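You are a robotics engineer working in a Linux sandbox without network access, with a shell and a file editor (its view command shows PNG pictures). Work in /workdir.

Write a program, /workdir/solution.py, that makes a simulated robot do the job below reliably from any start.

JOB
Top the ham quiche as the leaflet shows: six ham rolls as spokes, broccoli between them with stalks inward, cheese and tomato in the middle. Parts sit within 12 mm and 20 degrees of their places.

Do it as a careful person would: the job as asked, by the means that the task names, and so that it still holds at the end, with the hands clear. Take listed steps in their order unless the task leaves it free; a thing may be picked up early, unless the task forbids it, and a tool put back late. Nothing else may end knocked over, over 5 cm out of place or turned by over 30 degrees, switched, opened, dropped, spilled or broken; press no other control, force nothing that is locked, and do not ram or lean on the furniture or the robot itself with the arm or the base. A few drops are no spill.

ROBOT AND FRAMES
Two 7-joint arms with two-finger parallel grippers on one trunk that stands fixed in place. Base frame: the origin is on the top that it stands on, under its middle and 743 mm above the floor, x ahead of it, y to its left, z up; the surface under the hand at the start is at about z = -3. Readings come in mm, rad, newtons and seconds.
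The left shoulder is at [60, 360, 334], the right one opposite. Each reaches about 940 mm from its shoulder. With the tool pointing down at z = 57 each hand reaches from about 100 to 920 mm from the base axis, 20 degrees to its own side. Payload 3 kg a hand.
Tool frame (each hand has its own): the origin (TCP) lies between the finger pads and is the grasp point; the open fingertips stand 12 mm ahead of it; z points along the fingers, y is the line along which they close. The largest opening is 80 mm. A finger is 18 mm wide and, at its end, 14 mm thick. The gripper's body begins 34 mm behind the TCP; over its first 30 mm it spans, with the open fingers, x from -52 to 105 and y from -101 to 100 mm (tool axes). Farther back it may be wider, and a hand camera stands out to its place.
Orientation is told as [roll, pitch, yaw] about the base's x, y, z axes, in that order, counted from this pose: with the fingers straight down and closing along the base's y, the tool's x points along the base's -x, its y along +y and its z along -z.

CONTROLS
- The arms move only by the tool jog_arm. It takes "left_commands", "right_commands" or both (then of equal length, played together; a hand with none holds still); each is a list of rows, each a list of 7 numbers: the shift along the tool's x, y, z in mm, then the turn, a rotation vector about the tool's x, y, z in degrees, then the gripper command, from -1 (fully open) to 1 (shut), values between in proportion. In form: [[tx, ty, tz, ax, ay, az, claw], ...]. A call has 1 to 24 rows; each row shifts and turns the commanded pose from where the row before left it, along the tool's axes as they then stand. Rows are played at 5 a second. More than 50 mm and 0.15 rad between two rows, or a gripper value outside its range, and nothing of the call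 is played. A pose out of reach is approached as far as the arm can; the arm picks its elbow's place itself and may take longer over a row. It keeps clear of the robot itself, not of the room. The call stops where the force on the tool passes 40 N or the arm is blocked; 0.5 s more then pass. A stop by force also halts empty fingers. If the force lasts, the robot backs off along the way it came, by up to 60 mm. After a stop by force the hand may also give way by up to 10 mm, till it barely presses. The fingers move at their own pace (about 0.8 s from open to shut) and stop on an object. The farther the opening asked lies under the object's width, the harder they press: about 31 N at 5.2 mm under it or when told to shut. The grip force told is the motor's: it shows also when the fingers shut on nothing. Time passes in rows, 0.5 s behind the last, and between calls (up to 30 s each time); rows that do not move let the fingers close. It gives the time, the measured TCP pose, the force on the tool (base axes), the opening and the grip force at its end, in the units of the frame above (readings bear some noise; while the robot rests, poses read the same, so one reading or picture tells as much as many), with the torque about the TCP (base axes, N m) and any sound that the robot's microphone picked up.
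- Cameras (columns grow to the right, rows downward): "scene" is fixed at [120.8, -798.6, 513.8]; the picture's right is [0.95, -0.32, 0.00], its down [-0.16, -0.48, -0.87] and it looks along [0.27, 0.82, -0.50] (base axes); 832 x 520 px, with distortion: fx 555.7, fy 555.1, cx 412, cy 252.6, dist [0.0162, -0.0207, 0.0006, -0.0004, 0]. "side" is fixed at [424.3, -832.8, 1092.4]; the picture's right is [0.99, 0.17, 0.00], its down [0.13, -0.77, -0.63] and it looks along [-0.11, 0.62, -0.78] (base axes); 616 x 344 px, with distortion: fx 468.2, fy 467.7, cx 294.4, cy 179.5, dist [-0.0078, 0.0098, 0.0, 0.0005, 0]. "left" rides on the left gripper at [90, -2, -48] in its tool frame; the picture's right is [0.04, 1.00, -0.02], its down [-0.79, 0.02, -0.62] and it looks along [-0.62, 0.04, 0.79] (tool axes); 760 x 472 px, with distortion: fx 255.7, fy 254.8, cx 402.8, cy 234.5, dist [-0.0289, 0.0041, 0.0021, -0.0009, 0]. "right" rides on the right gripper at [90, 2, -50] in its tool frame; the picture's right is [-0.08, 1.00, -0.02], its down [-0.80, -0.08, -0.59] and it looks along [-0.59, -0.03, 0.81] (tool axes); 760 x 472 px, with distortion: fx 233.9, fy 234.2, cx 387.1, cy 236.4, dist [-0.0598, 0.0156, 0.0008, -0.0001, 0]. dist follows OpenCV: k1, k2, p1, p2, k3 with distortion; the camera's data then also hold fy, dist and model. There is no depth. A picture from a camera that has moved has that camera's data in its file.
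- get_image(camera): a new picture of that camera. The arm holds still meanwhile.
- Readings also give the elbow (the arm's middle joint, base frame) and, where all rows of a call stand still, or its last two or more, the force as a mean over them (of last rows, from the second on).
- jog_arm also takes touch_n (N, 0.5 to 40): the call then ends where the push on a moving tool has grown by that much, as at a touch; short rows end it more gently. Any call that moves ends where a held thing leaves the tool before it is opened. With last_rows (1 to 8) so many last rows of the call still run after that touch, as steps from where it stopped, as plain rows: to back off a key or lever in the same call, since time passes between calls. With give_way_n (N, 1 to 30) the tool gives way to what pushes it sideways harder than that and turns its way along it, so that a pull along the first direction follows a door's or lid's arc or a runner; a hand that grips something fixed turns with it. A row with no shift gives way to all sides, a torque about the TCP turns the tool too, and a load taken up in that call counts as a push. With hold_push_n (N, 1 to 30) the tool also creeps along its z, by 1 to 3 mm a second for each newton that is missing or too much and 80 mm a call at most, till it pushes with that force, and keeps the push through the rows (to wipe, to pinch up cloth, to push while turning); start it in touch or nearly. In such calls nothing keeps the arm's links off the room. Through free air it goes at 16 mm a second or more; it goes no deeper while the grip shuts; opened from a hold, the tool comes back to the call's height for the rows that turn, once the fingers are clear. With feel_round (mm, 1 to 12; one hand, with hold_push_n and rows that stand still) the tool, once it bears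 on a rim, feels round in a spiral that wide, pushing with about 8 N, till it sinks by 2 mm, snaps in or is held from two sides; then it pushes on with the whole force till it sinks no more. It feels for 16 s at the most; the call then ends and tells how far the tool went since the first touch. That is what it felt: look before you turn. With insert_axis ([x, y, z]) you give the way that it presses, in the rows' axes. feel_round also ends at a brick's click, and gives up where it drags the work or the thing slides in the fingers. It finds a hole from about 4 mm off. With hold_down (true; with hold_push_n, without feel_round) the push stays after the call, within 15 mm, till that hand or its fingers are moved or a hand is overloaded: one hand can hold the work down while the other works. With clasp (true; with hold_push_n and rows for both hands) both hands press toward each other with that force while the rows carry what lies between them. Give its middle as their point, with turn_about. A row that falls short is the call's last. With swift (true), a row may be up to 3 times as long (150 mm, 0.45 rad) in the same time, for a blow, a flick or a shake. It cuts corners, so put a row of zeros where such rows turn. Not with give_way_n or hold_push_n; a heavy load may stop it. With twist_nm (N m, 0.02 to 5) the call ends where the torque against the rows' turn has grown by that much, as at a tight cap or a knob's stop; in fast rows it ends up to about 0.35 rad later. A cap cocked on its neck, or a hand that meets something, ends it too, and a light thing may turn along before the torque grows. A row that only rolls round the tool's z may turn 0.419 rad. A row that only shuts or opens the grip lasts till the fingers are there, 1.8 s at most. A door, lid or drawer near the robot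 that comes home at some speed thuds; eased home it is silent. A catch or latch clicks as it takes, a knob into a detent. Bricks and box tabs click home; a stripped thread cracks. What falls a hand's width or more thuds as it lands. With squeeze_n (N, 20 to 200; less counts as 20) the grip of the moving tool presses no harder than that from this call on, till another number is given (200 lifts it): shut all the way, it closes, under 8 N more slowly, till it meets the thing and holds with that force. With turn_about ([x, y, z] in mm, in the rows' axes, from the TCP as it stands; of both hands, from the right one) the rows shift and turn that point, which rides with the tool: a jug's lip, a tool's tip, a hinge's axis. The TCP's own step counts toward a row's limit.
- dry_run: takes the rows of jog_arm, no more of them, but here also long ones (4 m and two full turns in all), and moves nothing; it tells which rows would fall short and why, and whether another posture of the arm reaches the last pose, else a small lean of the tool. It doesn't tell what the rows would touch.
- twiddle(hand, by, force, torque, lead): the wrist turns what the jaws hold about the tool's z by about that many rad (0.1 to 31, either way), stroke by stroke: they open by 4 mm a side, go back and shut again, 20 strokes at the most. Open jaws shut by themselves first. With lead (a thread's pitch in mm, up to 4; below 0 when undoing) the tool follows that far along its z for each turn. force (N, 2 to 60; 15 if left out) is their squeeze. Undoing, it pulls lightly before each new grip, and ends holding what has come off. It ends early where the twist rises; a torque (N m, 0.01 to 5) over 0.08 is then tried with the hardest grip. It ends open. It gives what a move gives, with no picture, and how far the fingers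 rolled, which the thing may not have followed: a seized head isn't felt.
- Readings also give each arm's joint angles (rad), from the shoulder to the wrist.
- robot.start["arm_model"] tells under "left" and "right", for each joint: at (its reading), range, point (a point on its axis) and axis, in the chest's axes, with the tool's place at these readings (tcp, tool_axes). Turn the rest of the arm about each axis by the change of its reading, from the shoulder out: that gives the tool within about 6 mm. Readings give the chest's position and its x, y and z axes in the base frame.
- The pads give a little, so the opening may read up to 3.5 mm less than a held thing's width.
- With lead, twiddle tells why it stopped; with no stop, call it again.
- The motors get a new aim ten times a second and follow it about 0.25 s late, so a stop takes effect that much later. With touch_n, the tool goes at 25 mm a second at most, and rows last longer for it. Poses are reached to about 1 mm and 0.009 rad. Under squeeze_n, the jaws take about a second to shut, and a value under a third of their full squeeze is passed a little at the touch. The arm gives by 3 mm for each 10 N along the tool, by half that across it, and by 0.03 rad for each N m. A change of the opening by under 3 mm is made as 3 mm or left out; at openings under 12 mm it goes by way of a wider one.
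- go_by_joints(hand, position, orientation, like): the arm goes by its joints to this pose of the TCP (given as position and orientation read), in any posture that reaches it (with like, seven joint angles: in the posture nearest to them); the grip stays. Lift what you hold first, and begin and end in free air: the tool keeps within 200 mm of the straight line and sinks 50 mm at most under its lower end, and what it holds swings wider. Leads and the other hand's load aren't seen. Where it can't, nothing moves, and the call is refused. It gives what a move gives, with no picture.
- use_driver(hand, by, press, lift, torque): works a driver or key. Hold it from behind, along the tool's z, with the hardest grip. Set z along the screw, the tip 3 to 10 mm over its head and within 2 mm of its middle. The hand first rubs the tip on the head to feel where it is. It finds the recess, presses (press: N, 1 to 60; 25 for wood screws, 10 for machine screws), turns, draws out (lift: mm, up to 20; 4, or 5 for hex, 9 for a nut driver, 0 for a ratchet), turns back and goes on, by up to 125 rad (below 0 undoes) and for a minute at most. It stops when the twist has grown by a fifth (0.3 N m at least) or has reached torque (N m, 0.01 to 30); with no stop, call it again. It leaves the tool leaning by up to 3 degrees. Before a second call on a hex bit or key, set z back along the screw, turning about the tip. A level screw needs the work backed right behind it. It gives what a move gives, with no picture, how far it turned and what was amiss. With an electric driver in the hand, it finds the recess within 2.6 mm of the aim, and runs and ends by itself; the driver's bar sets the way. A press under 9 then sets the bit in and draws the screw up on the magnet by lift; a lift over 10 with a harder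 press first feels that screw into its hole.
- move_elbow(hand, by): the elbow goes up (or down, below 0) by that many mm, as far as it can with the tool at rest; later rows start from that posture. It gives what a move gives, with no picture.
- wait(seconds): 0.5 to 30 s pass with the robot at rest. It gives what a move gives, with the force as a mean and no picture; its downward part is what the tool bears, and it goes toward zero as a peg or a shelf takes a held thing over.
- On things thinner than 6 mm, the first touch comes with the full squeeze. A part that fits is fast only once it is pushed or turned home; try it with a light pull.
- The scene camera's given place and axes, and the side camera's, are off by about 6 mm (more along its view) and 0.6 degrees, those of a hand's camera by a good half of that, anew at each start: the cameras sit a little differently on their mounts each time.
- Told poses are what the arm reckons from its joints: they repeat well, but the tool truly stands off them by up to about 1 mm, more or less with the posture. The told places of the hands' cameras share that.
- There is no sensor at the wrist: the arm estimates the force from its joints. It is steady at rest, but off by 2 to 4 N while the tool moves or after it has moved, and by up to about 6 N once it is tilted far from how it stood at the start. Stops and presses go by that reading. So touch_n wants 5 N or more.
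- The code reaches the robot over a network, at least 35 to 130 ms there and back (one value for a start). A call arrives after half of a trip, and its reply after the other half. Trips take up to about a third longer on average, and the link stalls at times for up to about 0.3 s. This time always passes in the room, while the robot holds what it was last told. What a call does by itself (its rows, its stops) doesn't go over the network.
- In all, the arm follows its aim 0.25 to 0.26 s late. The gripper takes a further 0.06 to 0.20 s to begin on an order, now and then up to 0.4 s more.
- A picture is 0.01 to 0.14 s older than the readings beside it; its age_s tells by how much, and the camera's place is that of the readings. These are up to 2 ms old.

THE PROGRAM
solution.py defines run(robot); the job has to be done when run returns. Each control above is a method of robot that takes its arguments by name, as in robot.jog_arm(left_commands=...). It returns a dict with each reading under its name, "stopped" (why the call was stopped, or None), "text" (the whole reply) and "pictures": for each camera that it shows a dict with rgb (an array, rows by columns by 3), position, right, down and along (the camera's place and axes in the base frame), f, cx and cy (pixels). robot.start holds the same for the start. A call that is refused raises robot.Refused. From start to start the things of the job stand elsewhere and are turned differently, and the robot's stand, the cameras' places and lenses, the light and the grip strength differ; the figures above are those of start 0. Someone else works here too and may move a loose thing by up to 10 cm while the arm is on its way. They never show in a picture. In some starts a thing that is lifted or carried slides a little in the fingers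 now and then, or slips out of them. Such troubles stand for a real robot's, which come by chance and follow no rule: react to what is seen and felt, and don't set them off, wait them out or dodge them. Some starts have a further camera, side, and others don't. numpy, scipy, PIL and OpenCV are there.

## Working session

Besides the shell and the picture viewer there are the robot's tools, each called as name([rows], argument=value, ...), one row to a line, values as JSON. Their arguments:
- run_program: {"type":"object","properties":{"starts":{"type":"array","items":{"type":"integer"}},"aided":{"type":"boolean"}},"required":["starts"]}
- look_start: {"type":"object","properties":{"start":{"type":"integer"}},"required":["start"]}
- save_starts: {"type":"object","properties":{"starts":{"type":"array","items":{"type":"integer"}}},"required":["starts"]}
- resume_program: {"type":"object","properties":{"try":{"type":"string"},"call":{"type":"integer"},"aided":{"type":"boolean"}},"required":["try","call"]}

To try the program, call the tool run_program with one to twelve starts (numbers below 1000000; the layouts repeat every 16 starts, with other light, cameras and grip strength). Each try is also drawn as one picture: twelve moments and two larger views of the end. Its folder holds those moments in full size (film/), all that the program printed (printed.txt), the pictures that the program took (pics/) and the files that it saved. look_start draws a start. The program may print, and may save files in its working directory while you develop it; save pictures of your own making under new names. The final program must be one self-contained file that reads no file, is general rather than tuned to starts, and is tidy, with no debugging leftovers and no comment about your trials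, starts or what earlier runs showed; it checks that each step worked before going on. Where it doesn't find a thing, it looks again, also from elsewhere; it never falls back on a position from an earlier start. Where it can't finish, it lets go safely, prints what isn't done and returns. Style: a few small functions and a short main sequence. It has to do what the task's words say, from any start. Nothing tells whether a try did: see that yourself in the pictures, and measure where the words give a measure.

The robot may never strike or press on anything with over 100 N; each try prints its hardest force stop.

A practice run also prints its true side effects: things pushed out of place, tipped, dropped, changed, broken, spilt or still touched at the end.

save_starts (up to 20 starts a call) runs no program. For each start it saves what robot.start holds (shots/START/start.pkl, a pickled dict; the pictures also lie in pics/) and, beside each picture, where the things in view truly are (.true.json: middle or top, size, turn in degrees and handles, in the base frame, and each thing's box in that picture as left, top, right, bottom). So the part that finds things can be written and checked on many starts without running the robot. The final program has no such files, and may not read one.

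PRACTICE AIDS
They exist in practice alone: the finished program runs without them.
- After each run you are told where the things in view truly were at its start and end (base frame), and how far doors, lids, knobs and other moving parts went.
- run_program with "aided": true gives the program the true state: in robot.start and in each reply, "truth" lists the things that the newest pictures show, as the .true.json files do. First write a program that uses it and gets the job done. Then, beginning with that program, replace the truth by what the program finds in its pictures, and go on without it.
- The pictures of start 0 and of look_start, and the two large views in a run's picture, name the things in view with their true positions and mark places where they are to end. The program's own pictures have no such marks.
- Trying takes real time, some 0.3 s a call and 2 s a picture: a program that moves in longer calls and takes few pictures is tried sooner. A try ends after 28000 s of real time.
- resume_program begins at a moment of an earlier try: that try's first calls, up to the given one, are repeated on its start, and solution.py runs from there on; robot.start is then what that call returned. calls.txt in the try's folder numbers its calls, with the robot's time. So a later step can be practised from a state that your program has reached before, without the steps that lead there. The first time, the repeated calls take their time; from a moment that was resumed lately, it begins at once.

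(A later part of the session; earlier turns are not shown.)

run_program(starts=[305,306,307,324,309,310,311,314,315,316,317,319])

```text
start 305: the program ran to its end; ended at 935 s after 568 calls; force stops 0; side effects: none; picture: runs/066_start305/film.png
truly, at the start (base frame, mm): ham quiche middle [367.0, 87.0, 16.0], turned -104.0 degrees; broccoli floret middle [408.0, 410.0, 5.0], turned 77.0 degrees; broccoli floret middle [342.0, 389.0, 5.0], turned -164.0 degrees; broccoli floret middle [358.0, 323.0, 5.0], turned -69.0 degrees; broccoli floret middle [464.0, 377.0, 5.0], turned 136.0 degrees; broccoli floret middle [423.0, 344.0, 5.0], turned -89.0 degrees; broccoli floret middle [432.0, 278.0, 5.0], turned 46.0 degrees; ham roll middle [218.0, -95.0, 10.0], turned 103.0 degrees; ham roll middle [210.0, -156.0, 10.0], turned -3.0 degrees; ham roll middle [203.0, -224.0, 10.0], turned 121.0 degrees; ham roll middle [320.0, -131.0, 10.0], turned -63.0 degrees; ham roll middle [290.0, -165.0, 10.0], turned 121.0 degrees; ham roll middle [274.0, -245.0, 10.0], turned -133.0 degrees; goat cheese round middle [248.0, -302.0, 9.0], turned 82.0 degrees; cherry tomato half middle [166.0, -210.0, 11.0], turned 115.0 degrees; quiche leaflet middle [620.0, 104.0, 125.0], turned -102.0 degrees
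truly, at the end (base frame, mm): ham quiche middle [367.0, 87.0, 16.0], turned -104.0 degrees; broccoli floret middle [350.0, 148.0, 27.0], turned 106.0 degrees; broccoli floret middle [307.0, 102.0, 27.0], turned 166.0 degrees; broccoli floret middle [384.0, 26.0, 27.0], turned -75.0 degrees; broccoli floret middle [410.0, 131.0, 27.0], turned 46.0 degrees; broccoli floret middle [323.0, 41.0, 27.0], turned -134.0 degrees; broccoli floret middle [427.0, 72.0, 27.0], turned -15.0 degrees; ham roll middle [408.0, 49.0, 26.0], turned 136.0 degrees; ham roll middle [327.0, 126.0, 26.0], turned -44.0 degrees; ham roll middle [423.0, 104.0, 26.0], turned -164.0 degrees; ham roll middle [313.0, 71.0, 26.0], turned -164.0 degrees; ham roll middle [381.0, 141.0, 26.0], turned 76.0 degrees; ham roll middle [353.0, 33.0, 26.0], turned -104.0 degrees; goat cheese round middle [368.0, 88.0, 25.0], turned 98.0 degrees; cherry tomato half middle [370.0, 88.0, 40.0], turned -139.0 degrees
The quiche is topped.

start 306: the program ran to its end; ended at 1046 s after 623 calls; force stops 0; side effects: none; picture: runs/066_start306/film.png
truly, at the start (base frame, mm): ham quiche middle [342.0, -118.0, 22.0], turned -76.0 degrees; broccoli floret middle [279.0, 236.0, 11.0], turned 85.0 degrees; broccoli floret middle [222.0, 211.0, 11.0], turned -103.0 degrees; broccoli floret middle [272.0, 134.0, 11.0], turned -121.0 degrees; broccoli floret middle [329.0, 257.0, 11.0], turned -149.0 degrees; broccoli floret middle [341.0, 192.0, 11.0], turned 16.0 degrees; broccoli floret middle [316.0, 132.0, 11.0], turned 17.0 degrees; ham roll middle [307.0, -287.0, 17.0], turned -177.0 degrees; ham roll middle [282.0, -353.0, 17.0], turned -165.0 degrees; ham roll middle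 [309.0, -398.0, 17.0], turned 177.0 degrees; ham roll middle [391.0, -296.0, 17.0], turned 175.0 degrees; ham roll middle [375.0, -346.0, 17.0], turned -94.0 degrees; ham roll middle [376.0, -396.0, 17.0], turned -169.0 degrees; goat cheese round middle [274.0, -488.0, 15.0], turned 160.0 degrees; cherry tomato half middle [210.0, -316.0, 7.0], turned -105.0 degrees; quiche leaflet middle [607.0, -89.0, 131.0], turned -90.0 degrees
truly, at the end (base frame, mm): ham quiche middle [342.0, -118.0, 22.0], turned -76.0 degrees; broccoli floret middle [404.0, -102.0, 33.0], turned 13.0 degrees; broccoli floret middle [386.0, -165.0, 33.0], turned -45.0 degrees; broccoli floret middle [326.0, -178.0, 33.0], turned -106.0 degrees; broccoli floret middle [282.0, -134.0, 33.0], turned -165.0 degrees; broccoli floret middle [359.0, -58.0, 33.0], turned 73.0 degrees; broccoli floret middle [298.0, -74.0, 33.0], turned 134.0 degrees; ham roll middle [302.0, -157.0, 33.0], turned -136.0 degrees; ham roll middle [329.0, -64.0, 33.0], turned -76.0 degrees; ham roll middle [382.0, -80.0, 33.0], turned -136.0 degrees; ham roll middle [289.0, -103.0, 33.0], turned -16.0 degrees; ham roll middle [357.0, -174.0, 33.0], turned -76.0 degrees; ham roll middle [397.0, -135.0, 33.0], turned -16.0 degrees; goat cheese round middle [342.0, -120.0, 31.0], turned 114.0 degrees; cherry tomato half middle [343.0, -120.0, 46.0], turned -32.0 degrees; small juice bottle middle [348.0, 590.0, 50.0], turned 94.0 degrees
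broccoli floret: the fingers got no proper hold of the broccoli floret; looking again
tomato half: the left arm fell short; looking again
The quiche is topped.

start 307: the program ran to its end; ended at 1482 s after 1062 calls; force stops 0; side effects: tomato half broken; picture: runs/066_start307/film.png
truly, at the start (base frame, mm): ham quiche middle [361.0, -116.0, 14.0], turned -79.0 degrees; broccoli floret middle [190.0, 167.0, 3.0], turned -73.0 degrees; broccoli floret middle [233.0, 123.0, 3.0], turned 95.0 degrees; broccoli floret middle [247.0, 73.0, 3.0], turned 3.0 degrees; broccoli floret middle [249.0, 195.0, 3.0], turned -176.0 degrees; broccoli floret middle [278.0, 159.0, 3.0], turned -42.0 degrees; broccoli floret middle [329.0, 114.0, 3.0], turned -15.0 degrees; ham roll middle [319.0, -362.0, 8.0], turned -159.0 degrees; ham roll middle [343.0, -398.0, 8.0], turned 34.0 degrees; ham roll middle [341.0, -454.0, 8.0], turned 24.0 degrees; ham roll middle [429.0, -308.0, 8.0], turned -13.0 degrees; ham roll middle [438.0, -367.0, 8.0], turned 21.0 degrees; ham roll middle [451.0, -427.0, 8.0], turned -71.0 degrees; goat cheese round middle [498.0, -428.0, 7.0], turned -56.0 degrees; cherry tomato half middle [232.0, -375.0, -2.0], turned -164.0 degrees; quiche leaflet middle [604.0, -74.0, 123.0], turned -76.0 degrees
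truly, at the end (base frame, mm): ham quiche middle [361.0, -116.0, 14.0], turned -79.0 degrees; broccoli floret middle [423.0, -103.0, 25.0], turned 9.0 degrees; broccoli floret middle [317.0, -68.0, 25.0], turned 130.0 degrees; broccoli floret middle [300.0, -129.0, 25.0], turned -169.0 degrees; broccoli floret middle [381.0, -53.0, 25.0], turned 73.0 degrees; broccoli floret middle [343.0, -175.0, 25.0], turned -108.0 degrees; broccoli floret middle [403.0, -163.0, 25.0], turned -46.0 degrees; ham roll middle [351.0, -59.0, 24.0], turned -78.0 degrees; ham roll middle [321.0, -153.0, 24.0], turned 42.0 degrees; ham roll middle [374.0, -170.0, 24.0], turned 102.0 degrees; ham roll middle [401.0, -78.0, 24.0], turned 42.0 degrees; ham roll middle [313.0, -98.0, 24.0], turned 162.0 degrees; ham roll middle [414.0, -132.0, 24.0], turned -18.0 degrees; goat cheese round middle [360.0, -114.0, 23.0], turned 16.0 degrees; cherry tomato half middle [454.0, -335.0, 8.0], turned -119.0 degrees; small juice bottle middle [244.0, 547.0, 42.0], turned 104.0 degrees
tomato half: stopped in row 1 (left hand): the held thing left the tool; looking again
tomato half: the fingers got no proper hold of the tomato half; looking again
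tomato half: the fingers got no proper hold of the tomato half; looking again
tomato half: stopped in row 1 (right hand): the held thing left the tool; looking again
tomato half: the fingers got no proper hold of the tomato half; looking again
tomato half: the fingers got no proper hold of the tomato half; looking again
tomato half: the fingers got no proper hold of the tomato half; looking again
tomato half: the fingers got no proper hold of the tomato half; looking again
tomato half: the fingers got no proper hold of the tomato half; looking again
Not done: a tomato half could not be put in its place, and the later steps were left out

start 324: the program ran to its end; ended at 1304 s after 802 calls; force stops 0; side effects: floret broken; floret broken; picture: runs/066_start324/film.png
truly, at the start (base frame, mm): ham quiche middle [321.0, -19.0, 18.0], turned -103.0 degrees; broccoli floret middle [287.0, 344.0, 7.0], turned 105.0 degrees; broccoli floret middle [190.0, 360.0, 3.0], turned -58.0 degrees; broccoli floret middle [277.0, 241.0, 7.0], turned 138.0 degrees; broccoli floret middle [381.0, 483.0, 3.0], turned -64.0 degrees; broccoli floret middle [352.0, 305.0, 7.0], turned -28.0 degrees; broccoli floret middle [330.0, 246.0, 7.0], turned 135.0 degrees; ham roll middle [291.0, -187.0, 13.0], turned 157.0 degrees; ham roll middle [298.0, -242.0, 13.0], turned 3.0 degrees; ham roll middle [284.0, -297.0, 13.0], turned -162.0 degrees; ham roll middle [369.0, -183.0, 13.0], turned -53.0 degrees; ham roll middle [388.0, -231.0, 13.0], turned 16.0 degrees; ham roll middle [380.0, -297.0, 13.0], turned -123.0 degrees; goat cheese round middle [311.0, -432.0, 6.0], turned -46.0 degrees; cherry tomato half middle [231.0, -306.0, 8.0], turned 146.0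 degrees; quiche leaflet middle [599.0, 88.0, 127.0], turned -87.0 degrees
truly, at the end (base frame, mm): ham quiche middle [321.0, -19.0, 18.0], turned -103.0 degrees; broccoli floret middle [301.0, 40.0, 29.0], turned 107.0 degrees; broccoli floret middle [277.0, -67.0, 29.0], turned -132.0 degrees; broccoli floret middle [362.0, 26.0, 29.0], turned 49.0 degrees; broccoli floret middle [377.0, -35.0, 29.0], turned -6.0 degrees; broccoli floret middle [339.0, -79.0, 29.0], turned -72.0 degrees; broccoli floret middle [259.0, -8.0, 29.0], turned 168.0 degrees; ham roll middle [309.0, -72.0, 29.0], turned 78.0 degrees; ham roll middle [362.0, -56.0, 29.0], turned 138.0 degrees; ham roll middle [331.0, 36.0, 29.0], turned -102.0 degrees; ham roll middle [373.0, -2.0, 29.0], turned -162.0 degrees; ham roll middle [268.0, -36.0, 29.0], turned 18.0 degrees; ham roll middle [278.0, 18.0, 29.0], turned -42.0 degrees; goat cheese round middle [319.0, -21.0, 27.0], turned 149.0 degrees; cherry tomato half middle [322.0, -19.0, 42.0], turned -162.0 degrees; small juice bottle middle [332.0, 690.0, 46.0], turned 96.0 degrees
truly, parts that move: window handle turns from 0 (shut) to 90 (open) degrees: 0 at the start, 0 to 0 on the way, 0 at the end
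cheese round: the quiche is not where it was; looking again
broccoli floret: the broccoli floret is not where it was; looking again
The quiche is topped.

start 309: the program ran to its end; ended at 1468 s after 1004 calls; force stops 0; side effects: none; picture: runs/066_start309/film.png
truly, at the start (base frame, mm): ham quiche middle [272.0, 147.0, 19.0], turned -123.0 degrees; broccoli floret middle [313.0, 499.0, 8.0], turned -68.0 degrees; broccoli floret middle [265.0, 434.0, 8.0], turned 45.0 degrees; broccoli floret middle [270.0, 385.0, 8.0], turned 16.0 degrees; broccoli floret middle [388.0, 480.0, 8.0], turned 106.0 degrees; broccoli floret middle [376.0, 400.0, 8.0], turned 88.0 degrees; broccoli floret middle [336.0, 363.0, 8.0], turned -172.0 degrees; ham roll middle [127.0, -57.0, 13.0], turned -25.0 degrees; ham roll middle [120.0, -104.0, 13.0], turned -15.0 degrees; ham roll middle [90.0, -153.0, 13.0], turned -10.0 degrees; ham roll middle [211.0, -51.0, 13.0], turned 157.0 degrees; ham roll middle [209.0, -106.0, 13.0], turned 10.0 degrees; ham roll middle [184.0, -168.0, 13.0], turned 50.0 degrees; goat cheese round middle [10.0, -243.0, 8.0], turned -159.0 degrees; cherry tomato half middle [58.0, -72.0, 10.0], turned -63.0 degrees; quiche leaflet middle [498.0, 68.0, 128.0], turned -104.0 degrees
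truly, at the end (base frame, mm): ham quiche middle [272.0, 147.0, 19.0], turned -123.0 degrees; broccoli floret middle [271.0, 84.0, 30.0], turned -92.0 degrees; broccoli floret middle [326.0, 112.0, 30.0], turned -32.0 degrees; broccoli floret middle [216.0, 118.0, 30.0], turned -152.0 degrees; broccoli floret middle [274.0, 211.0, 30.0], turned 88.0 degrees; broccoli floret middle [326.0, 177.0, 30.0], turned 28.0 degrees; broccoli floret middle [217.0, 183.0, 30.0], turned 148.0 degrees; ham roll middle [301.0, 195.0, 29.0], turned -122.0 degrees; ham roll middle [328.0, 145.0, 29.0], turned 178.0 degrees; ham roll middle [298.0, 98.0, 29.0], turned 118.0 degrees; ham roll middle [242.0, 99.0, 29.0], turned 58.0 degrees; ham roll middle [218.0, 150.0, 29.0], turned 178.0 degrees; ham roll middle [247.0, 195.0, 29.0], turned 118.0 degrees; goat cheese round middle [273.0, 148.0, 28.0], turned -133.0 degrees; cherry tomato half middle [273.0, 149.0, 43.0], turned 60.0 degrees; window handle middle [565.0, -439.0, 482.0], turned to 0.0 degrees (shut 0.0, open 90.0)
truly, parts that move: window handle turns from 0 (shut) to 90 (open) degrees: 0 at the start, 0 to 0 on the way, 0 at the end
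cheese round: the right arm fell short; looking again
The quiche is topped.

start 310: the program ran to its end; ended at 1084 s after 644 calls; force stops 0; side effects: none; picture: runs/066_start310/film.png
truly, at the start (base frame, mm): ham quiche middle [335.0, 27.0, 16.0], turned -102.0 degrees; broccoli floret middle [202.0, 446.0, 1.0], turned 123.0 degrees; broccoli floret middle [314.0, 353.0, 5.0], turned -79.0 degrees; broccoli floret middle [313.0, 258.0, 5.0], turned 178.0 degrees; broccoli floret middle [393.0, 339.0, 5.0], turned 86.0 degrees; broccoli floret middle [393.0, 289.0, 5.0], turned 49.0 degrees; broccoli floret middle [367.0, 246.0, 5.0], turned -80.0 degrees; ham roll middle [213.0, -170.0, 10.0], turned -142.0 degrees; ham roll middle [210.0, -222.0, 10.0], turned 168.0 degrees; ham roll middle [196.0, -260.0, 10.0], turned -2.0 degrees; ham roll middle [299.0, -174.0, 10.0], turned -68.0 degrees; ham roll middle [296.0, -226.0, 10.0], turned -178.0 degrees; ham roll middle [294.0, -287.0, 10.0], turned 67.0 degrees; goat cheese round middle [321.0, -332.0, 9.0], turned -66.0 degrees; cherry tomato half middle [205.0, -358.0, 10.0], turned 158.0 degrees; window handle middle [720.0, -476.0, 479.0], turned to 0.0 degrees (shut 0.0, open 90.0)
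truly, at the end (base frame, mm): ham quiche middle [335.0, 27.0, 16.0], turned -102.0 degrees; broccoli floret middle [396.0, 16.0, 27.0], turned -13.0 degrees; broccoli floret middle [355.0, -32.0, 27.0], turned -79.0 degrees; broccoli floret middle [273.0, 41.0, 27.0], turned 167.0 degrees; broccoli floret middle [316.0, 88.0, 27.0], turned 109.0 degrees; broccoli floret middle [380.0, 74.0, 27.0], turned 47.0 degrees; broccoli floret middle [293.0, -19.0, 27.0], turned -133.0 degrees; ham roll middle [296.0, 65.0, 26.0], turned -42.0 degrees; ham roll middle [348.0, 82.0, 26.0], turned -102.0 degrees; ham roll middle [325.0, -25.0, 26.0], turned 78.0 degrees; ham roll middle [282.0, 11.0, 26.0], turned -162.0 degrees; ham roll middle [388.0, 45.0, 26.0], turned -162.0 degrees; ham roll middle [376.0, -9.0, 26.0], turned 138.0 degrees; goat cheese round middle [335.0, 28.0, 25.0], turned -108.0 degrees; cherry tomato half middle [335.0, 27.0, 39.0], turned -96.0 degrees; small salt pot middle [254.0, 714.0, 18.0], turned 86.0 degrees
truly, parts that move: window handle turns from 0 (shut) to 90 (open) degrees: 0 at the start, 0 to 0 on the way, 0 at the end
broccoli floret: the fingers got no proper hold of the broccoli floret; looking again
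broccoli floret: stopped in row 2 (right hand): the held thing left the tool; looking again
The quiche is topped.

start 311: the program ran to its end; ended at 1226 s after 701 calls; force stops 0; side effects: none; picture: runs/066_start311/film.png
truly, at the start (base frame, mm): ham quiche middle [247.0, -143.0, 18.0], turned -67.0 degrees; broccoli floret middle [64.0, 212.0, 3.0], turned -93.0 degrees; broccoli floret middle [129.0, 158.0, 7.0], turned -152.0 degrees; broccoli floret middle [187.0, 85.0, 7.0], turned 83.0 degrees; broccoli floret middle [223.0, 206.0, 7.0], turned 159.0 degrees; broccoli floret middle [207.0, 171.0, 7.0], turned -176.0 degrees; broccoli floret middle [242.0, 126.0, 7.0], turned -64.0 degrees; ham roll middle [261.0, -323.0, 12.0], turned -128.0 degrees; ham roll middle [284.0, -373.0, 12.0], turned -116.0 degrees; ham roll middle [284.0, -437.0, 12.0], turned -171.0 degrees; ham roll middle [356.0, -309.0, 12.0], turned -1.0 degrees; ham roll middle [340.0, -360.0, 12.0], turned 123.0 degrees; ham roll middle [353.0, -418.0, 12.0], turned 179.0 degrees; goat cheese round middle [263.0, -537.0, 11.0], turned 137.0 degrees; cherry tomato half middle [210.0, -456.0, 2.0], turned 116.0 degrees; quiche leaflet middle [529.0, -161.0, 127.0], turned -86.0 degrees
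truly, at the end (base frame, mm): ham quiche middle [247.0, -143.0, 18.0], turned -67.0 degrees; broccoli floret middle [189.0, -165.0, 29.0], turned -159.0 degrees; broccoli floret middle [255.0, -81.0, 29.0], turned 83.0 degrees; broccoli floret middle [199.0, -105.0, 29.0], turned 142.0 degrees; broccoli floret middle [304.0, -121.0, 29.0], turned 21.0 degrees; broccoli floret middle [295.0, -183.0, 29.0], turned -39.0 degrees; broccoli floret middle [238.0, -205.0, 29.0], turned -96.0 degrees; ham roll middle [214.0, -186.0, 28.0], turned -128.0 degrees; ham roll middle [281.0, -98.0, 28.0], turned -128.0 degrees; ham roll middle [226.0, -92.0, 28.0], turned -68.0 degrees; ham roll middle [194.0, -136.0, 28.0], turned 172.0 degrees; ham roll middle [268.0, -194.0, 28.0], turned 112.0 degrees; ham roll middle [304.0, -151.0, 28.0], turned -9.0 degrees; goat cheese round middle [248.0, -144.0, 27.0], turned -79.0 degrees; cherry tomato half middle [247.0, -143.0, 41.0], turned -131.0 degrees; brunch leaflet middle [318.0, 757.0, 127.0], turned -76.0 degrees
broccoli floret: stopped in row 5 (left hand): the held thing left the tool; looking again
The quiche is topped.

start 314: the program ran to its end; ended at 1095 s after 657 calls; force stops 0; side effects: none; picture: runs/066_start314/film.png
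truly, at the start (base frame, mm): ham quiche middle [320.0, -100.0, 20.0], turned -59.0 degrees; broccoli floret middle [217.0, 241.0, 9.0], turned 71.0 degrees; broccoli floret middle [202.0, 172.0, 9.0], turned -20.0 degrees; broccoli floret middle [218.0, 110.0, 9.0], turned -66.0 degrees; broccoli floret middle [301.0, 246.0, 9.0], turned 111.0 degrees; broccoli floret middle [279.0, 50.0, 5.0], turned -53.0 degrees; broccoli floret middle [314.0, 136.0, 9.0], turned 124.0 degrees; ham roll middle [309.0, -292.0, 14.0], turned 168.0 degrees; ham roll middle [321.0, -356.0, 14.0], turned 120.0 degrees; ham roll middle [325.0, -422.0, 14.0], turned 2.0 degrees; ham roll middle [413.0, -317.0, 14.0], turned 0.0 degrees; ham roll middle [408.0, -363.0, 14.0], turned -27.0 degrees; ham roll middle [402.0, -427.0, 14.0], turned 20.0 degrees; goat cheese round middle [407.0, -513.0, 13.0], turned 32.0 degrees; cherry tomato half middle [210.0, -394.0, 5.0], turned -79.0 degrees; quiche leaflet middle [577.0, -85.0, 129.0], turned -77.0 degrees
truly, at the end (base frame, mm): ham quiche middle [320.0, -100.0, 20.0], turned -59.0 degrees; broccoli floret middle [266.0, -69.0, 31.0], turned 149.0 degrees; broccoli floret middle [321.0, -161.0, 31.0], turned -89.0 degrees; broccoli floret middle [266.0, -130.0, 31.0], turned -151.0 degrees; broccoli floret middle [374.0, -70.0, 31.0], turned 29.0 degrees; broccoli floret middle [375.0, -131.0, 31.0], turned -31.0 degrees; broccoli floret middle [321.0, -40.0, 31.0], turned 90.0 degrees; ham roll middle [294.0, -148.0, 30.0], turned -120.0 degrees; ham roll middle [349.0, -147.0, 30.0], turned 120.0 degrees; ham roll middle [294.0, -53.0, 30.0], turned 120.0 degrees; ham roll middle [375.0, -100.0, 30.0], turned 0.0 degrees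; ham roll middle [348.0, -53.0, 30.0], turned 60.0 degrees; ham roll middle [266.0, -100.0, 30.0], turned 180.0 degrees; goat cheese round middle [321.0, -101.0, 29.0], turned 63.0 degrees; cherry tomato half middle [320.0, -99.0, 44.0], turned -19.0 degrees; small juice bottle middle [241.0, 579.0, 48.0], turned 101.0 degrees
The quiche is topped.

start 315: the program ran to its end; ended at 1632 s after 1046 calls; force stops 0; side effects: none; picture: runs/066_start315/film.png
truly, at the start (base frame, mm): ham quiche middle [331.0, 143.0, 21.0], turned 175.0 degrees; broccoli floret middle [281.0, 516.0, 10.0], turned -146.0 degrees; broccoli floret middle [298.0, 458.0, 10.0], turned -134.0 degrees; broccoli floret middle [303.0, 379.0, 10.0], turned -72.0 degrees; broccoli floret middle [379.0, 499.0, 10.0], turned 135.0 degrees; broccoli floret middle [341.0, 457.0, 10.0], turned -131.0 degrees; broccoli floret middle [377.0, 384.0, 10.0], turned 57.0 degrees; ham roll middle [305.0, -29.0, 15.0], turned -135.0 degrees; ham roll middle [276.0, -93.0, 15.0], turned -176.0 degrees; ham roll middle [275.0, -168.0, 15.0], turned 45.0 degrees; ham roll middle [368.0, -46.0, 15.0], turned -63.0 degrees; ham roll middle [347.0, -97.0, 15.0], turned 163.0 degrees; ham roll middle [375.0, -138.0, 15.0], turned 22.0 degrees; goat cheese round middle [373.0, -206.0, 14.0], turned -113.0 degrees; cherry tomato half middle [286.0, -214.0, 16.0], turned 60.0 degrees; quiche leaflet middle [588.0, 140.0, 130.0], turned -90.0 degrees
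truly, at the end (base frame, mm): ham quiche middle [331.0, 143.0, 21.0], turned 175.0 degrees; broccoli floret middle [276.0, 116.0, 32.0], turned -153.0 degrees; broccoli floret middle [337.0, 207.0, 32.0], turned 86.0 degrees; broccoli floret middle [328.0, 83.0, 32.0], turned -93.0 degrees; broccoli floret middle [387.0, 174.0, 32.0], turned 28.0 degrees; broccoli floret middle [280.0, 178.0, 32.0], turned 146.0 degrees; broccoli floret middle [379.0, 109.0, 34.0], turned -48.0 degrees; ham roll middle [362.0, 190.0, 31.0], turned -124.0 degrees; ham roll middle [308.0, 193.0, 31.0], turned 116.0 degrees; ham roll middle [301.0, 97.0, 31.0], turned 56.0 degrees; ham roll middle [388.0, 140.0, 31.0], turned -4.0 degrees; ham roll middle [276.0, 147.0, 31.0], turned 176.0 degrees; ham roll middle [357.0, 92.0, 31.0], turned 116.0 degrees; goat cheese round middle [332.0, 144.0, 30.0], turned -91.0 degrees; cherry tomato half middle [332.0, 142.0, 45.0], turned 86.0 degrees; small salt pot middle [224.0, 825.0, 23.0], turned 91.0 degrees
truly, parts that move: window handle turns from 0 (shut) to 90 (open) degrees: 0 at the start, 0 to 0 on the way, 0 at the end
broccoli floret: stopped in row 4 (left hand): the held thing left the tool; looking again
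broccoli floret: the fingers got no proper hold of the broccoli floret; looking again
broccoli floret: stopped in row 4 (left hand): the held thing left the tool; looking again
broccoli floret: stopped in row 14 (left hand): the force on the tool changed by as much as was asked; looking again
broccoli floret: stopped in row 15 (right hand): the force on the tool changed by as much as was asked; looking again
broccoli floret: stopped in row 17 (right hand): the force on the tool changed by as much as was asked; looking again
broccoli floret: stopped in row 10 (left hand): the force on the tool changed by as much as was asked; looking again
broccoli floret: the fingers got no proper hold of the broccoli floret; looking again
The quiche is topped.

start 316: the program ran to its end; ended at 1030 s after 612 calls; force stops 0; side effects: none; picture: runs/066_start316/film.png
truly, at the start (base frame, mm): ham quiche middle [321.0, -125.0, 23.0], turned 7.0 degrees; broccoli floret middle [160.0, 242.0, 8.0], turned 110.0 degrees; broccoli floret middle [286.0, 191.0, 12.0], turned 56.0 degrees; broccoli floret middle [275.0, 117.0, 12.0], turned 59.0 degrees; broccoli floret middle [357.0, 240.0, 12.0], turned -134.0 degrees; broccoli floret middle [352.0, 163.0, 12.0], turned 103.0 degrees; broccoli floret middle [332.0, 118.0, 12.0], turned 178.0 degrees; ham roll middle [291.0, -322.0, 17.0], turned 17.0 degrees; ham roll middle [287.0, -363.0, 17.0], turned 12.0 degrees; ham roll middle [272.0, -414.0, 17.0], turned -17.0 degrees; ham roll middle [361.0, -300.0, 17.0], turned -23.0 degrees; ham roll middle [367.0, -370.0, 17.0], turned 173.0 degrees; ham roll middle [407.0, -406.0, 17.0], turned 12.0 degrees; goat cheese round middle [355.0, -527.0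, 16.0], turned 126.0 degrees; cherry tomato half middle [223.0, -420.0, 8.0], turned 51.0 degrees; quiche leaflet middle [571.0, -50.0, 132.0], turned -83.0 degrees
truly, at the end (base frame, mm): ham quiche middle [321.0, -125.0, 23.0], turned 7.0 degrees; broccoli floret middle [381.0, -151.0, 34.0], turned -20.0 degrees; broccoli floret middle [373.0, -88.0, 34.0], turned 36.0 degrees; broccoli floret middle [316.0, -63.0, 34.0], turned 96.0 degrees; broccoli floret middle [329.0, -187.0, 34.0], turned -81.0 degrees; broccoli floret middle [266.0, -99.0, 34.0], turned 156.0 degrees; broccoli floret middle [271.0, -161.0, 34.0], turned -145.0 degrees; ham roll middle [299.0, -176.0, 33.0], turned 66.0 degrees; ham roll middle [264.0, -131.0, 33.0], turned 6.0 degrees; ham roll middle [289.0, -80.0, 33.0], turned 126.0 degrees; ham roll middle [377.0, -120.0, 33.0], turned 6.0 degrees; ham roll middle [343.0, -75.0, 33.0], turned -114.0 degrees; ham roll middle [355.0, -172.0, 33.0], turned 126.0 degrees; goat cheese round middle [321.0, -126.0, 32.0], turned 132.0 degrees; cherry tomato half middle [321.0, -126.0, 47.0], turned 147.0 degrees; boiled egg middle [251.0, 650.0, 31.0], turned 96.0 degrees
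ham roll: the ham roll is not where it was; looking again
The quiche is topped.

start 317: the program ran to its end; ended at 998 s after 598 calls; force stops 0; side effects: none; picture: runs/066_start317/film.png
truly, at the start (base frame, mm): ham quiche middle [304.0, 5.0, 23.0], turned -102.0 degrees; broccoli floret middle [175.0, 406.0, 9.0], turned 64.0 degrees; broccoli floret middle [280.0, 334.0, 13.0], turned 133.0 degrees; broccoli floret middle [277.0, 252.0, 13.0], turned -11.0 degrees; broccoli floret middle [367.0, 332.0, 13.0], turned 172.0 degrees; broccoli floret middle [374.0, 275.0, 13.0], turned 37.0 degrees; broccoli floret middle [334.0, 235.0, 13.0], turned 33.0 degrees; ham roll middle [263.0, -174.0, 18.0], turned -164.0 degrees; ham roll middle [260.0, -223.0, 18.0], turned -5.0 degrees; ham roll middle [238.0, -290.0, 18.0], turned -27.0 degrees; ham roll middle [350.0, -175.0, 18.0], turned -168.0 degrees; ham roll middle [348.0, -226.0, 18.0], turned -6.0 degrees; ham roll middle [332.0, -297.0, 18.0], turned -44.0 degrees; goat cheese round middle [359.0, -418.0, 12.0], turned 143.0 degrees; cherry tomato half middle [216.0, -352.0, 18.0], turned -96.0 degrees; quiche leaflet middle [578.0, 6.0, 133.0], turned -89.0 degrees
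truly, at the end (base frame, mm): ham quiche middle [304.0, 5.0, 23.0], turned -102.0 degrees; broccoli floret middle [175.0, 406.0, 9.0], turned 64.0 degrees; broccoli floret middle [348.0, 52.0, 35.0], turned 50.0 degrees; broccoli floret middle [262.0, -42.0, 35.0], turned -131.0 degrees; broccoli floret middle [244.0, 18.0, 35.0], turned 169.0 degrees; broccoli floret middle [366.0, -8.0, 35.0], turned -13.0 degrees; broccoli floret middle [285.0, 63.0, 35.0], turned 106.0 degrees; ham roll middle [263.0, -174.0, 18.0], turned -164.0 degrees; ham roll middle [260.0, -223.0, 18.0], turned -5.0 degrees; ham roll middle [238.0, -290.0, 18.0], turned -27.0 degrees; ham roll middle [350.0, -175.0, 18.0], turned -168.0 degrees; ham roll middle [348.0, -226.0, 18.0], turned -6.0 degrees; ham roll middle [332.0, -297.0, 18.0], turned -44.0 degrees; goat cheese round middle [305.0, 5.0, 32.0], turned 160.0 degrees; cherry tomato half middle [216.0, -352.0, 18.0], turned -96.0 degrees; small juice bottle middle [347.0, 702.0, 51.0], turned 92.0 degrees
Not done: a broccoli floret could not be put in its place, and the later steps were left out

start 319: the program ran to its end; ended at 1138 s after 687 calls; force stops 0; side effects: none; picture: runs/066_start319/film.png
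truly, at the start (base frame, mm): ham quiche middle [348.0, 104.0, 23.0], turned -70.0 degrees; broccoli floret middle [308.0, 480.0, 12.0], turned -137.0 degrees; broccoli floret middle [209.0, 566.0, 8.0], turned -92.0 degrees; broccoli floret middle [273.0, 403.0, 12.0], turned -63.0 degrees; broccoli floret middle [358.0, 505.0, 12.0], turned 115.0 degrees; broccoli floret middle [347.0, 450.0, 12.0], turned 40.0 degrees; broccoli floret middle [340.0, 378.0, 12.0], turned -122.0 degrees; ham roll middle [282.0, -71.0, 17.0], turned 49.0 degrees; ham roll middle [295.0, -132.0, 17.0], turned 169.0 degrees; ham roll middle [286.0, -187.0, 17.0], turned 107.0 degrees; ham roll middle [371.0, -83.0, 17.0], turned -130.0 degrees; ham roll middle [386.0, -125.0, 17.0], turned -128.0 degrees; ham roll middle [354.0, -183.0, 17.0], turned 169.0 degrees; goat cheese round middle [393.0, -269.0, 16.0], turned 133.0 degrees; cherry tomato half middle [181.0, -93.0, 8.0], turned -57.0 degrees; quiche leaflet middle [586.0, 141.0, 132.0], turned -85.0 degrees
truly, at the end (base frame, mm): ham quiche middle [348.0, 104.0, 23.0], turned -70.0 degrees; broccoli floret middle [300.0, 144.0, 34.0], turned 147.0 degrees; broccoli floret middle [359.0, 164.0, 34.0], turned 82.0 degrees; broccoli floret middle [407.0, 128.0, 34.0], turned 17.0 degrees; broccoli floret middle [289.0, 81.0, 34.0], turned -160.0 degrees; broccoli floret middle [397.0, 63.0, 34.0], turned -39.0 degrees; broccoli floret middle [338.0, 42.0, 34.0], turned -99.0 degrees; ham roll middle [313.0, 62.0, 33.0], turned 50.0 degrees; ham roll middle [330.0, 156.0, 33.0], turned 110.0 degrees; ham roll middle [368.0, 52.0, 33.0], turned 110.0 degrees; ham roll middle [293.0, 115.0, 33.0], turned -10.0 degrees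; ham roll middle [384.0, 145.0, 33.0], turned -130.0 degrees; ham roll middle [402.0, 95.0, 33.0], turned -10.0 degrees; goat cheese round middle [348.0, 103.0, 32.0], turned -55.0 degrees; cherry tomato half middle [347.0, 103.0, 47.0], turned -36.0 degrees; small salt pot middle [209.0, 821.0, 25.0], turned 91.0 degrees
cheese round: stopped in row 12 (right hand): the force on the tool changed by as much as was asked; looking again
broccoli floret: stopped in row 7 (left hand): the held thing left the tool; looking again
broccoli floret: stopped in row 2 (left hand): the held thing left the tool; looking again
ham roll: the ham roll is not where it was; looking again
The quiche is topped.
```

```bash
cd /workdir && cat s1.txt s2.txt | wc -l; cat s1.txt s2.txt | grep -E "FAIL|r50|STUCK|Error" | cut -c1-200; echo == 324; grep -E "MOVE|  grip|TROUBLE" runs/066_start324/log.txt | sed 's/ -> .*//' | cut -c1-130 | head -34; echo == 317; awk '$1>330' runs/066_start317/log.txt | grep -E "plan|SLIDE|STROKE|MOVE" | cut -c1-190 | tail -22
```

```text
192
L6 s113 052_start246 FAIL 82s MOVED h [ 123. -195.] c b b b b b b(l STOP r3 p40 d1 f7) b h h h h h(r r0 p48 d13 f17) SLIDEb43 STUCK [([124.0, -194.0, 0.0], 156)]
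== 324
  158 TROUBLE in find_laid the quiche is not where it was 
  234 MOVE call 182 right c[311.3,-431.5,7.8]0(0.90) (0, 90) (180.0, 30.0, 0.0, 0.0) room 4.8
  245   grip 39.0 41.2 8.6
  272 MOVE call 205 right b[286.8,343.3,7.3]104(0.64) (5.5, 0) (0.0, 0.0, 2.5, -3.0) room 13.6
  287   grip 0.0 22.4 22.0
  318 MOVE call 229 left b[277.1,240.1,7.3]138(0.77) (5.5, 0) (180.0, 20.0, 2.5, 0.0) room 7.7
  328   grip 0.0 22.4 21.8
  352 MOVE call 250 left b[330.3,245.4,7.3]138(0.72) (5.5, 0) (180.0, 10.0, 2.5, 0.0) room 14.0
  365   grip 0.0 22.8 21.7
  384 MOVE call 270 left b[352.3,305.1,7.3]331(0.76) (5.5, 0) (0.0, 0.0, 2.5, 0.0) room 16.3
  391 TROUBLE in pick the broccoli floret is not where it was 
  454 MOVE call 316 right b[268.7,306.1,7.3]306(0.68) (5.5, 0) (180.0, 0.0, 2.5, 0.0) room 20.0
  467   grip 0.0 23.4 22.1
  499 MOVE call 341 left b[380.8,482.7,3.3]296(0.71) (5.5, -10) (180.0, 0.0, 2.5, 0.0) room 24.1
  510   grip 0.0 23.1 21.5
  802 MOVE call 520 left b[190.6,359.9,3.3]300(0.74) (0, 90) (0.0, 48.0, 5.0, 3.0) room 3.5
  813   grip 0.0 34.0 19.3
  895 MOVE call 575 left b[326.8,252.4,7.3]179(0.63) (5.5, 0) (0.0, -15.0, 2.5, 0.0) room 16.9
  909   grip 0.0 23.1 22.0
  944 MOVE call 600 left h[284.1,-296.8,12.8]18(0.87) (0, 0) (180.0, 0.0, 5.0, 0.0) room 11.5
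  958   grip 15.3 17.5 8.1
  978 MOVE call 621 left h[297.7,-242.8,12.8]3(0.85) (0, 0) (180.0, 0.0, 5.0, 0.0) room 9.4
  995   grip 15.3 17.8 8.2
 1016 MOVE call 642 left h[291.7,-186.5,12.8]156(0.87) (0, 0) (180.0, 0.0, 5.0, 0.0) room 14.1
 1029   grip 15.3 17.5 8.5
 1062 MOVE call 666 right h[378.4,-296.8,12.8]57(0.82) (0, 0) (0.0, 0.0, 5.0, 0.0) room 23.9
 1072   grip 15.3 17.5 8.5
 1094 MOVE call 687 right h[368.3,-183.5,12.8]126(0.85) (0, 0) (0.0, 0.0, 5.0, 0.0) room 22.4
 1111   grip 15.3 17.5 8.2
 1138 MOVE call 710 right h[388.6,-231.0,12.8]17(0.86) (0, 0) (0.0, 0.0, 5.0, 0.0) room 14.6
 1148   grip 15.3 17.5 8.1
 1166 MOVE call 731 right t[232.7,-305.9,12.1]0(0.80) (0, 45) (0.0, 40.0, 2.5, 0.0) room 30.0
 1186   grip 24.0 25.7 4.9
 1198 TROUBLE in jog stopped in row 15 (right hand): the force on the tool changed by as mu 
== 317
  335 MOVE call 218 left b[367.5,332.3,12.6]172(0.73) (5.5, 0) (180.0, 0.0, 2.5, 0.0) room 7.6 -> [237.0, 19.0, 43.0, 348.0, 0.0] room 4.9
  368 MOVE call 238 left b[373.9,274.5,12.6]38(0.75) (5.5, 0) (180.0, 0.0, 2.5, 0.0) room 10.5 -> [372.0, -9.0, 43.0, 168.0, 0.0] room 4.9
  411 SLIDE call 258 p[323.6,288.5,24.1]0(0.68) 72 goals [[323.6, 331.5, 24.1]]
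  434 STROKE True left p[323.6,288.5,24.1]0(0.68) [350.0, 360.0, 27.0, 70.0, 15.0] [369.0, 413.0]
  496 SLIDE call 309 p[336.2,323.2,24.1]0(0.70) 69 goals [[290.7, 260.9, 24.1]]
  530 STROKE True right p[336.2,323.2,24.1]0(0.70) [291.0, 262.0, 27.0, -126.0, 0.0] [238.0, 188.0]
  606 SLIDE call 369 p[292.3,265.2,24.1]0(0.71) 65 goals [[356.6, 260.9, 24.1]]
  629 STROKE True left p[292.3,265.2,24.1]0(0.71) [368.0, 260.0, 27.0, -4.0, 0.0] [446.0, 255.0]
  693 SLIDE call 420 p[354.0,262.5,24.1]0(0.70) 57 goals [[308.9, 328.9, 24.1]]
  723 STROKE True right p[354.0,262.5,24.1]0(0.70) [311.0, 325.0, 27.0, 124.0, 0.0] [258.0, 403.0]
  794 SLIDE call 479 p[316.3,326.3,24.1]0(0.70) 0 goals []
  816 plan right b[175.6,406.3,8.6]66(0.56) 156 targets risk 50 False 2 dry 1s short: row 8, 9, 10, 11, 12 (row 8: the arm would meet the other arm
  823 plan left b[175.6,406.3,8.6]66(0.56) 1 targets risk inf False 2 dry 0s hort: row 8, 9, 10, 11, 12 (row 8: the arm would meet the robot's bo
  823 plan left b[175.6,406.3,8.6]66(0.56) 156 targets risk inf False 2 dry 1s hort: row 8, 9, 10, 11, 12 (row 8: the arm would meet the robot's bo
  833 plan right b[175.6,406.3,8.6]66(0.56) 156 targets risk inf False 3 dry 1s short: row 7, 8, 9, 10, 11, 12 (row 7: the arm is stretched; short b
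  953 SLIDE call 577 p[316.1,326.4,24.1]0(0.70) 0 goals []
  976 plan right b[175.0,406.5,8.6]67(0.57) 156 targets risk 50 False 2 dry 1s short: row 8, 9, 10, 11, 12 (row 8: the arm would meet the other arm
  984 plan left b[175.0,406.5,8.6]67(0.57) 156 targets risk inf False 2 dry 0s hort: row 8, 9, 10, 11, 12 (row 8: the arm would meet the robot's bo
  992 plan right b[175.0,406.5,8.6]67(0.57) 156 targets risk inf False 3 dry 1s short: row 7, 8, 9, 10, 11, 12 (row 7: the arm is stretched; short b
```

```bash
cd /workdir && grep -E "MOVE|  grip|TROUBLE|low|loose" runs/066_start307/log.txt | sed -n '/MOVE.* t\[/,$p' | sed -E 's/ J \[.*//; s/loose.*( t\[.*)/loose\1/' | cut -c1-170 | head -50
```

```text
  684 MOVE call 413 left t[231.0,-375.0,-1.6]0(0.76) (0, 15) (180.0, 0.0, 2.5, 0.0) room 30.0 -> [361.0, -115.0, 49.0, 267.0, 0.0] room 21.6
  698   low [230.6, -375.6, 5.0, 195.0, 0.0] err [0.3, -1.3, 0.7] F [0.1, -0.8, -0.1] w 42.8 0.0
  700 TROUBLE in jog stopped in row 1 (left hand): the held thing left the tool 
  748 loose t[231.1,-377.0,-1.6]0(0.59)
  785 MOVE call 495 left t[231.1,-377.0,-1.6]0(0.59) (0, 45) (180.0, -15.0, 2.5, 0.0) room 10.0 -> [360.0, -115.0, 50.0, 267.0, -15.0] room 17.7
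  799   low [230.7, -377.4, 6.9, 225.0, -15.0] err [1.0, -0.1, 0.3] F [1.4, -0.1, -0.8] w 39.2 0.1
  801 TROUBLE in pick the fingers got no proper hold of the tomato half 
  848 loose t[230.5,-376.2,-1.6]0(0.55)
  883 MOVE call 585 left t[230.5,-376.2,-1.6]0(0.55) (0, 30) (180.0, -15.0, 2.5, 0.0) room 10.2 -> [360.0, -115.0, 50.0, 252.0, -15.0] room 16.9
  898   low [230.5, -378.1, 6.9, 210.0, -15.0] err [-0.0, 0.3, 0.7] F [0.5, 0.0, -0.3] w 39.2 0.0
  899 TROUBLE in pick the fingers got no proper hold of the tomato half 
  947 loose t[230.5,-376.3,-1.6]0(0.54)
  991 MOVE call 681 right t[230.5,-376.3,-1.6]0(0.54) (0, 120) (180.0, 48.0, 2.5, 3.0) room 10.0 -> [358.0, -113.0, 51.0, 492.0, 48.0] room 16.2
 1001   low [232.3, -379.4, 7.6, 300.0, 48.0] err [1.2, 0.5, 0.8] F [-1.0, -2.7, 4.7] w 38.9 0.1
 1002 TROUBLE in jog stopped in row 1 (right hand): the held thing left the tool 
 1035 loose -1 q[360.1,-115.0,12.4]0(1.00) B[399.1,-425.5,-5.1]108(0.87)
 1091 loose t[228.5,-377.3,-1.6]0(0.51)
 1142 loose 1 p[263.7,139.7,13.9]0(0.67)
 1184 MOVE call 846 right t[228.5,-377.3,-1.6]0(0.51) (0, 135) (180.0, 40.0, 2.5, 0.0) room 10.3 -> [362.0, -115.0, 51.0, 477.0, 40.0] room 14.1
 1194   low [229.0, -377.8, 7.9, 315.0, 40.0] err [-0.9, 0.4, -0.5] F [-0.5, -3.5, 4.3] w 39.6 0.1
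 1194 TROUBLE in pick the fingers got no proper hold of the tomato half 
 1226 loose t[454.4,-335.1,8.4]0(0.50)
 1249 MOVE call 897 right t[454.4,-335.1,8.4]0(0.50) (0, 60) (0.0, 0.0, 2.5, 0.0) room 28.1 -> [360.0, -115.0, 49.0, 102.0, 0.0] room 21.6
 1264   low [453.9, -335.4, 15.0, 60.0, 0.0] err [-0.1, -1.3, -0.5] F [-1.2, -0.6, 0.3] w 42.8 0.1
 1266 TROUBLE in pick the fingers got no proper hold of the tomato half 
 1297 loose t[454.9,-334.6,8.4]0(0.50)
 1328 MOVE call 950 right t[454.9,-334.6,8.4]0(0.50) (0, 165) (180.0, 0.0, 2.5, 0.0) room 28.1 -> [360.0, -115.0, 49.0, 447.0, 0.0] room 30.0
 1337   low [454.2, -334.8, 15.0, 345.0, 0.0] err [-0.3, 0.3, -0.2] F [-0.1, -0.9, 0.6] w 42.8 0.0
 1338 TROUBLE in pick the fingers got no proper hold of the tomato half 
 1369 loose t[454.5,-335.4,8.4]0(0.49)
 1390 MOVE call 1001 right t[454.5,-335.4,8.4]0(0.49) (0, 75) (0.0, 0.0, 2.5, 0.0) room 30.0 -> [360.0, -115.0, 49.0, 87.0, 0.0] room 13.0
 1405   low [454.1, -335.4, 15.0, 75.0, 0.0] err [1.3, 0.7, 0.6] F [-1.5, 1.0, -1.8] w 42.8 0.1
 1406 TROUBLE in pick the fingers got no proper hold of the tomato half 
 1437 loose t[454.2,-335.2,8.4]0(0.50)
 1456 MOVE call 1052 right t[454.2,-335.2,8.4]0(0.50) (0, 90) (0.0, 10.0, 2.5, 0.0) room 30.0 -> [360.0, -115.0, 50.0, 132.0, 10.0] room 14.4
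 1471   low [453.4, -334.9, 16.4, 90.0, 10.0] err [0.5, -0.5, -0.3] F [-2.3, 0.2, -0.7] w 42.5 0.0
 1472 TROUBLE in pick the fingers got no proper hold of the tomato half 
```

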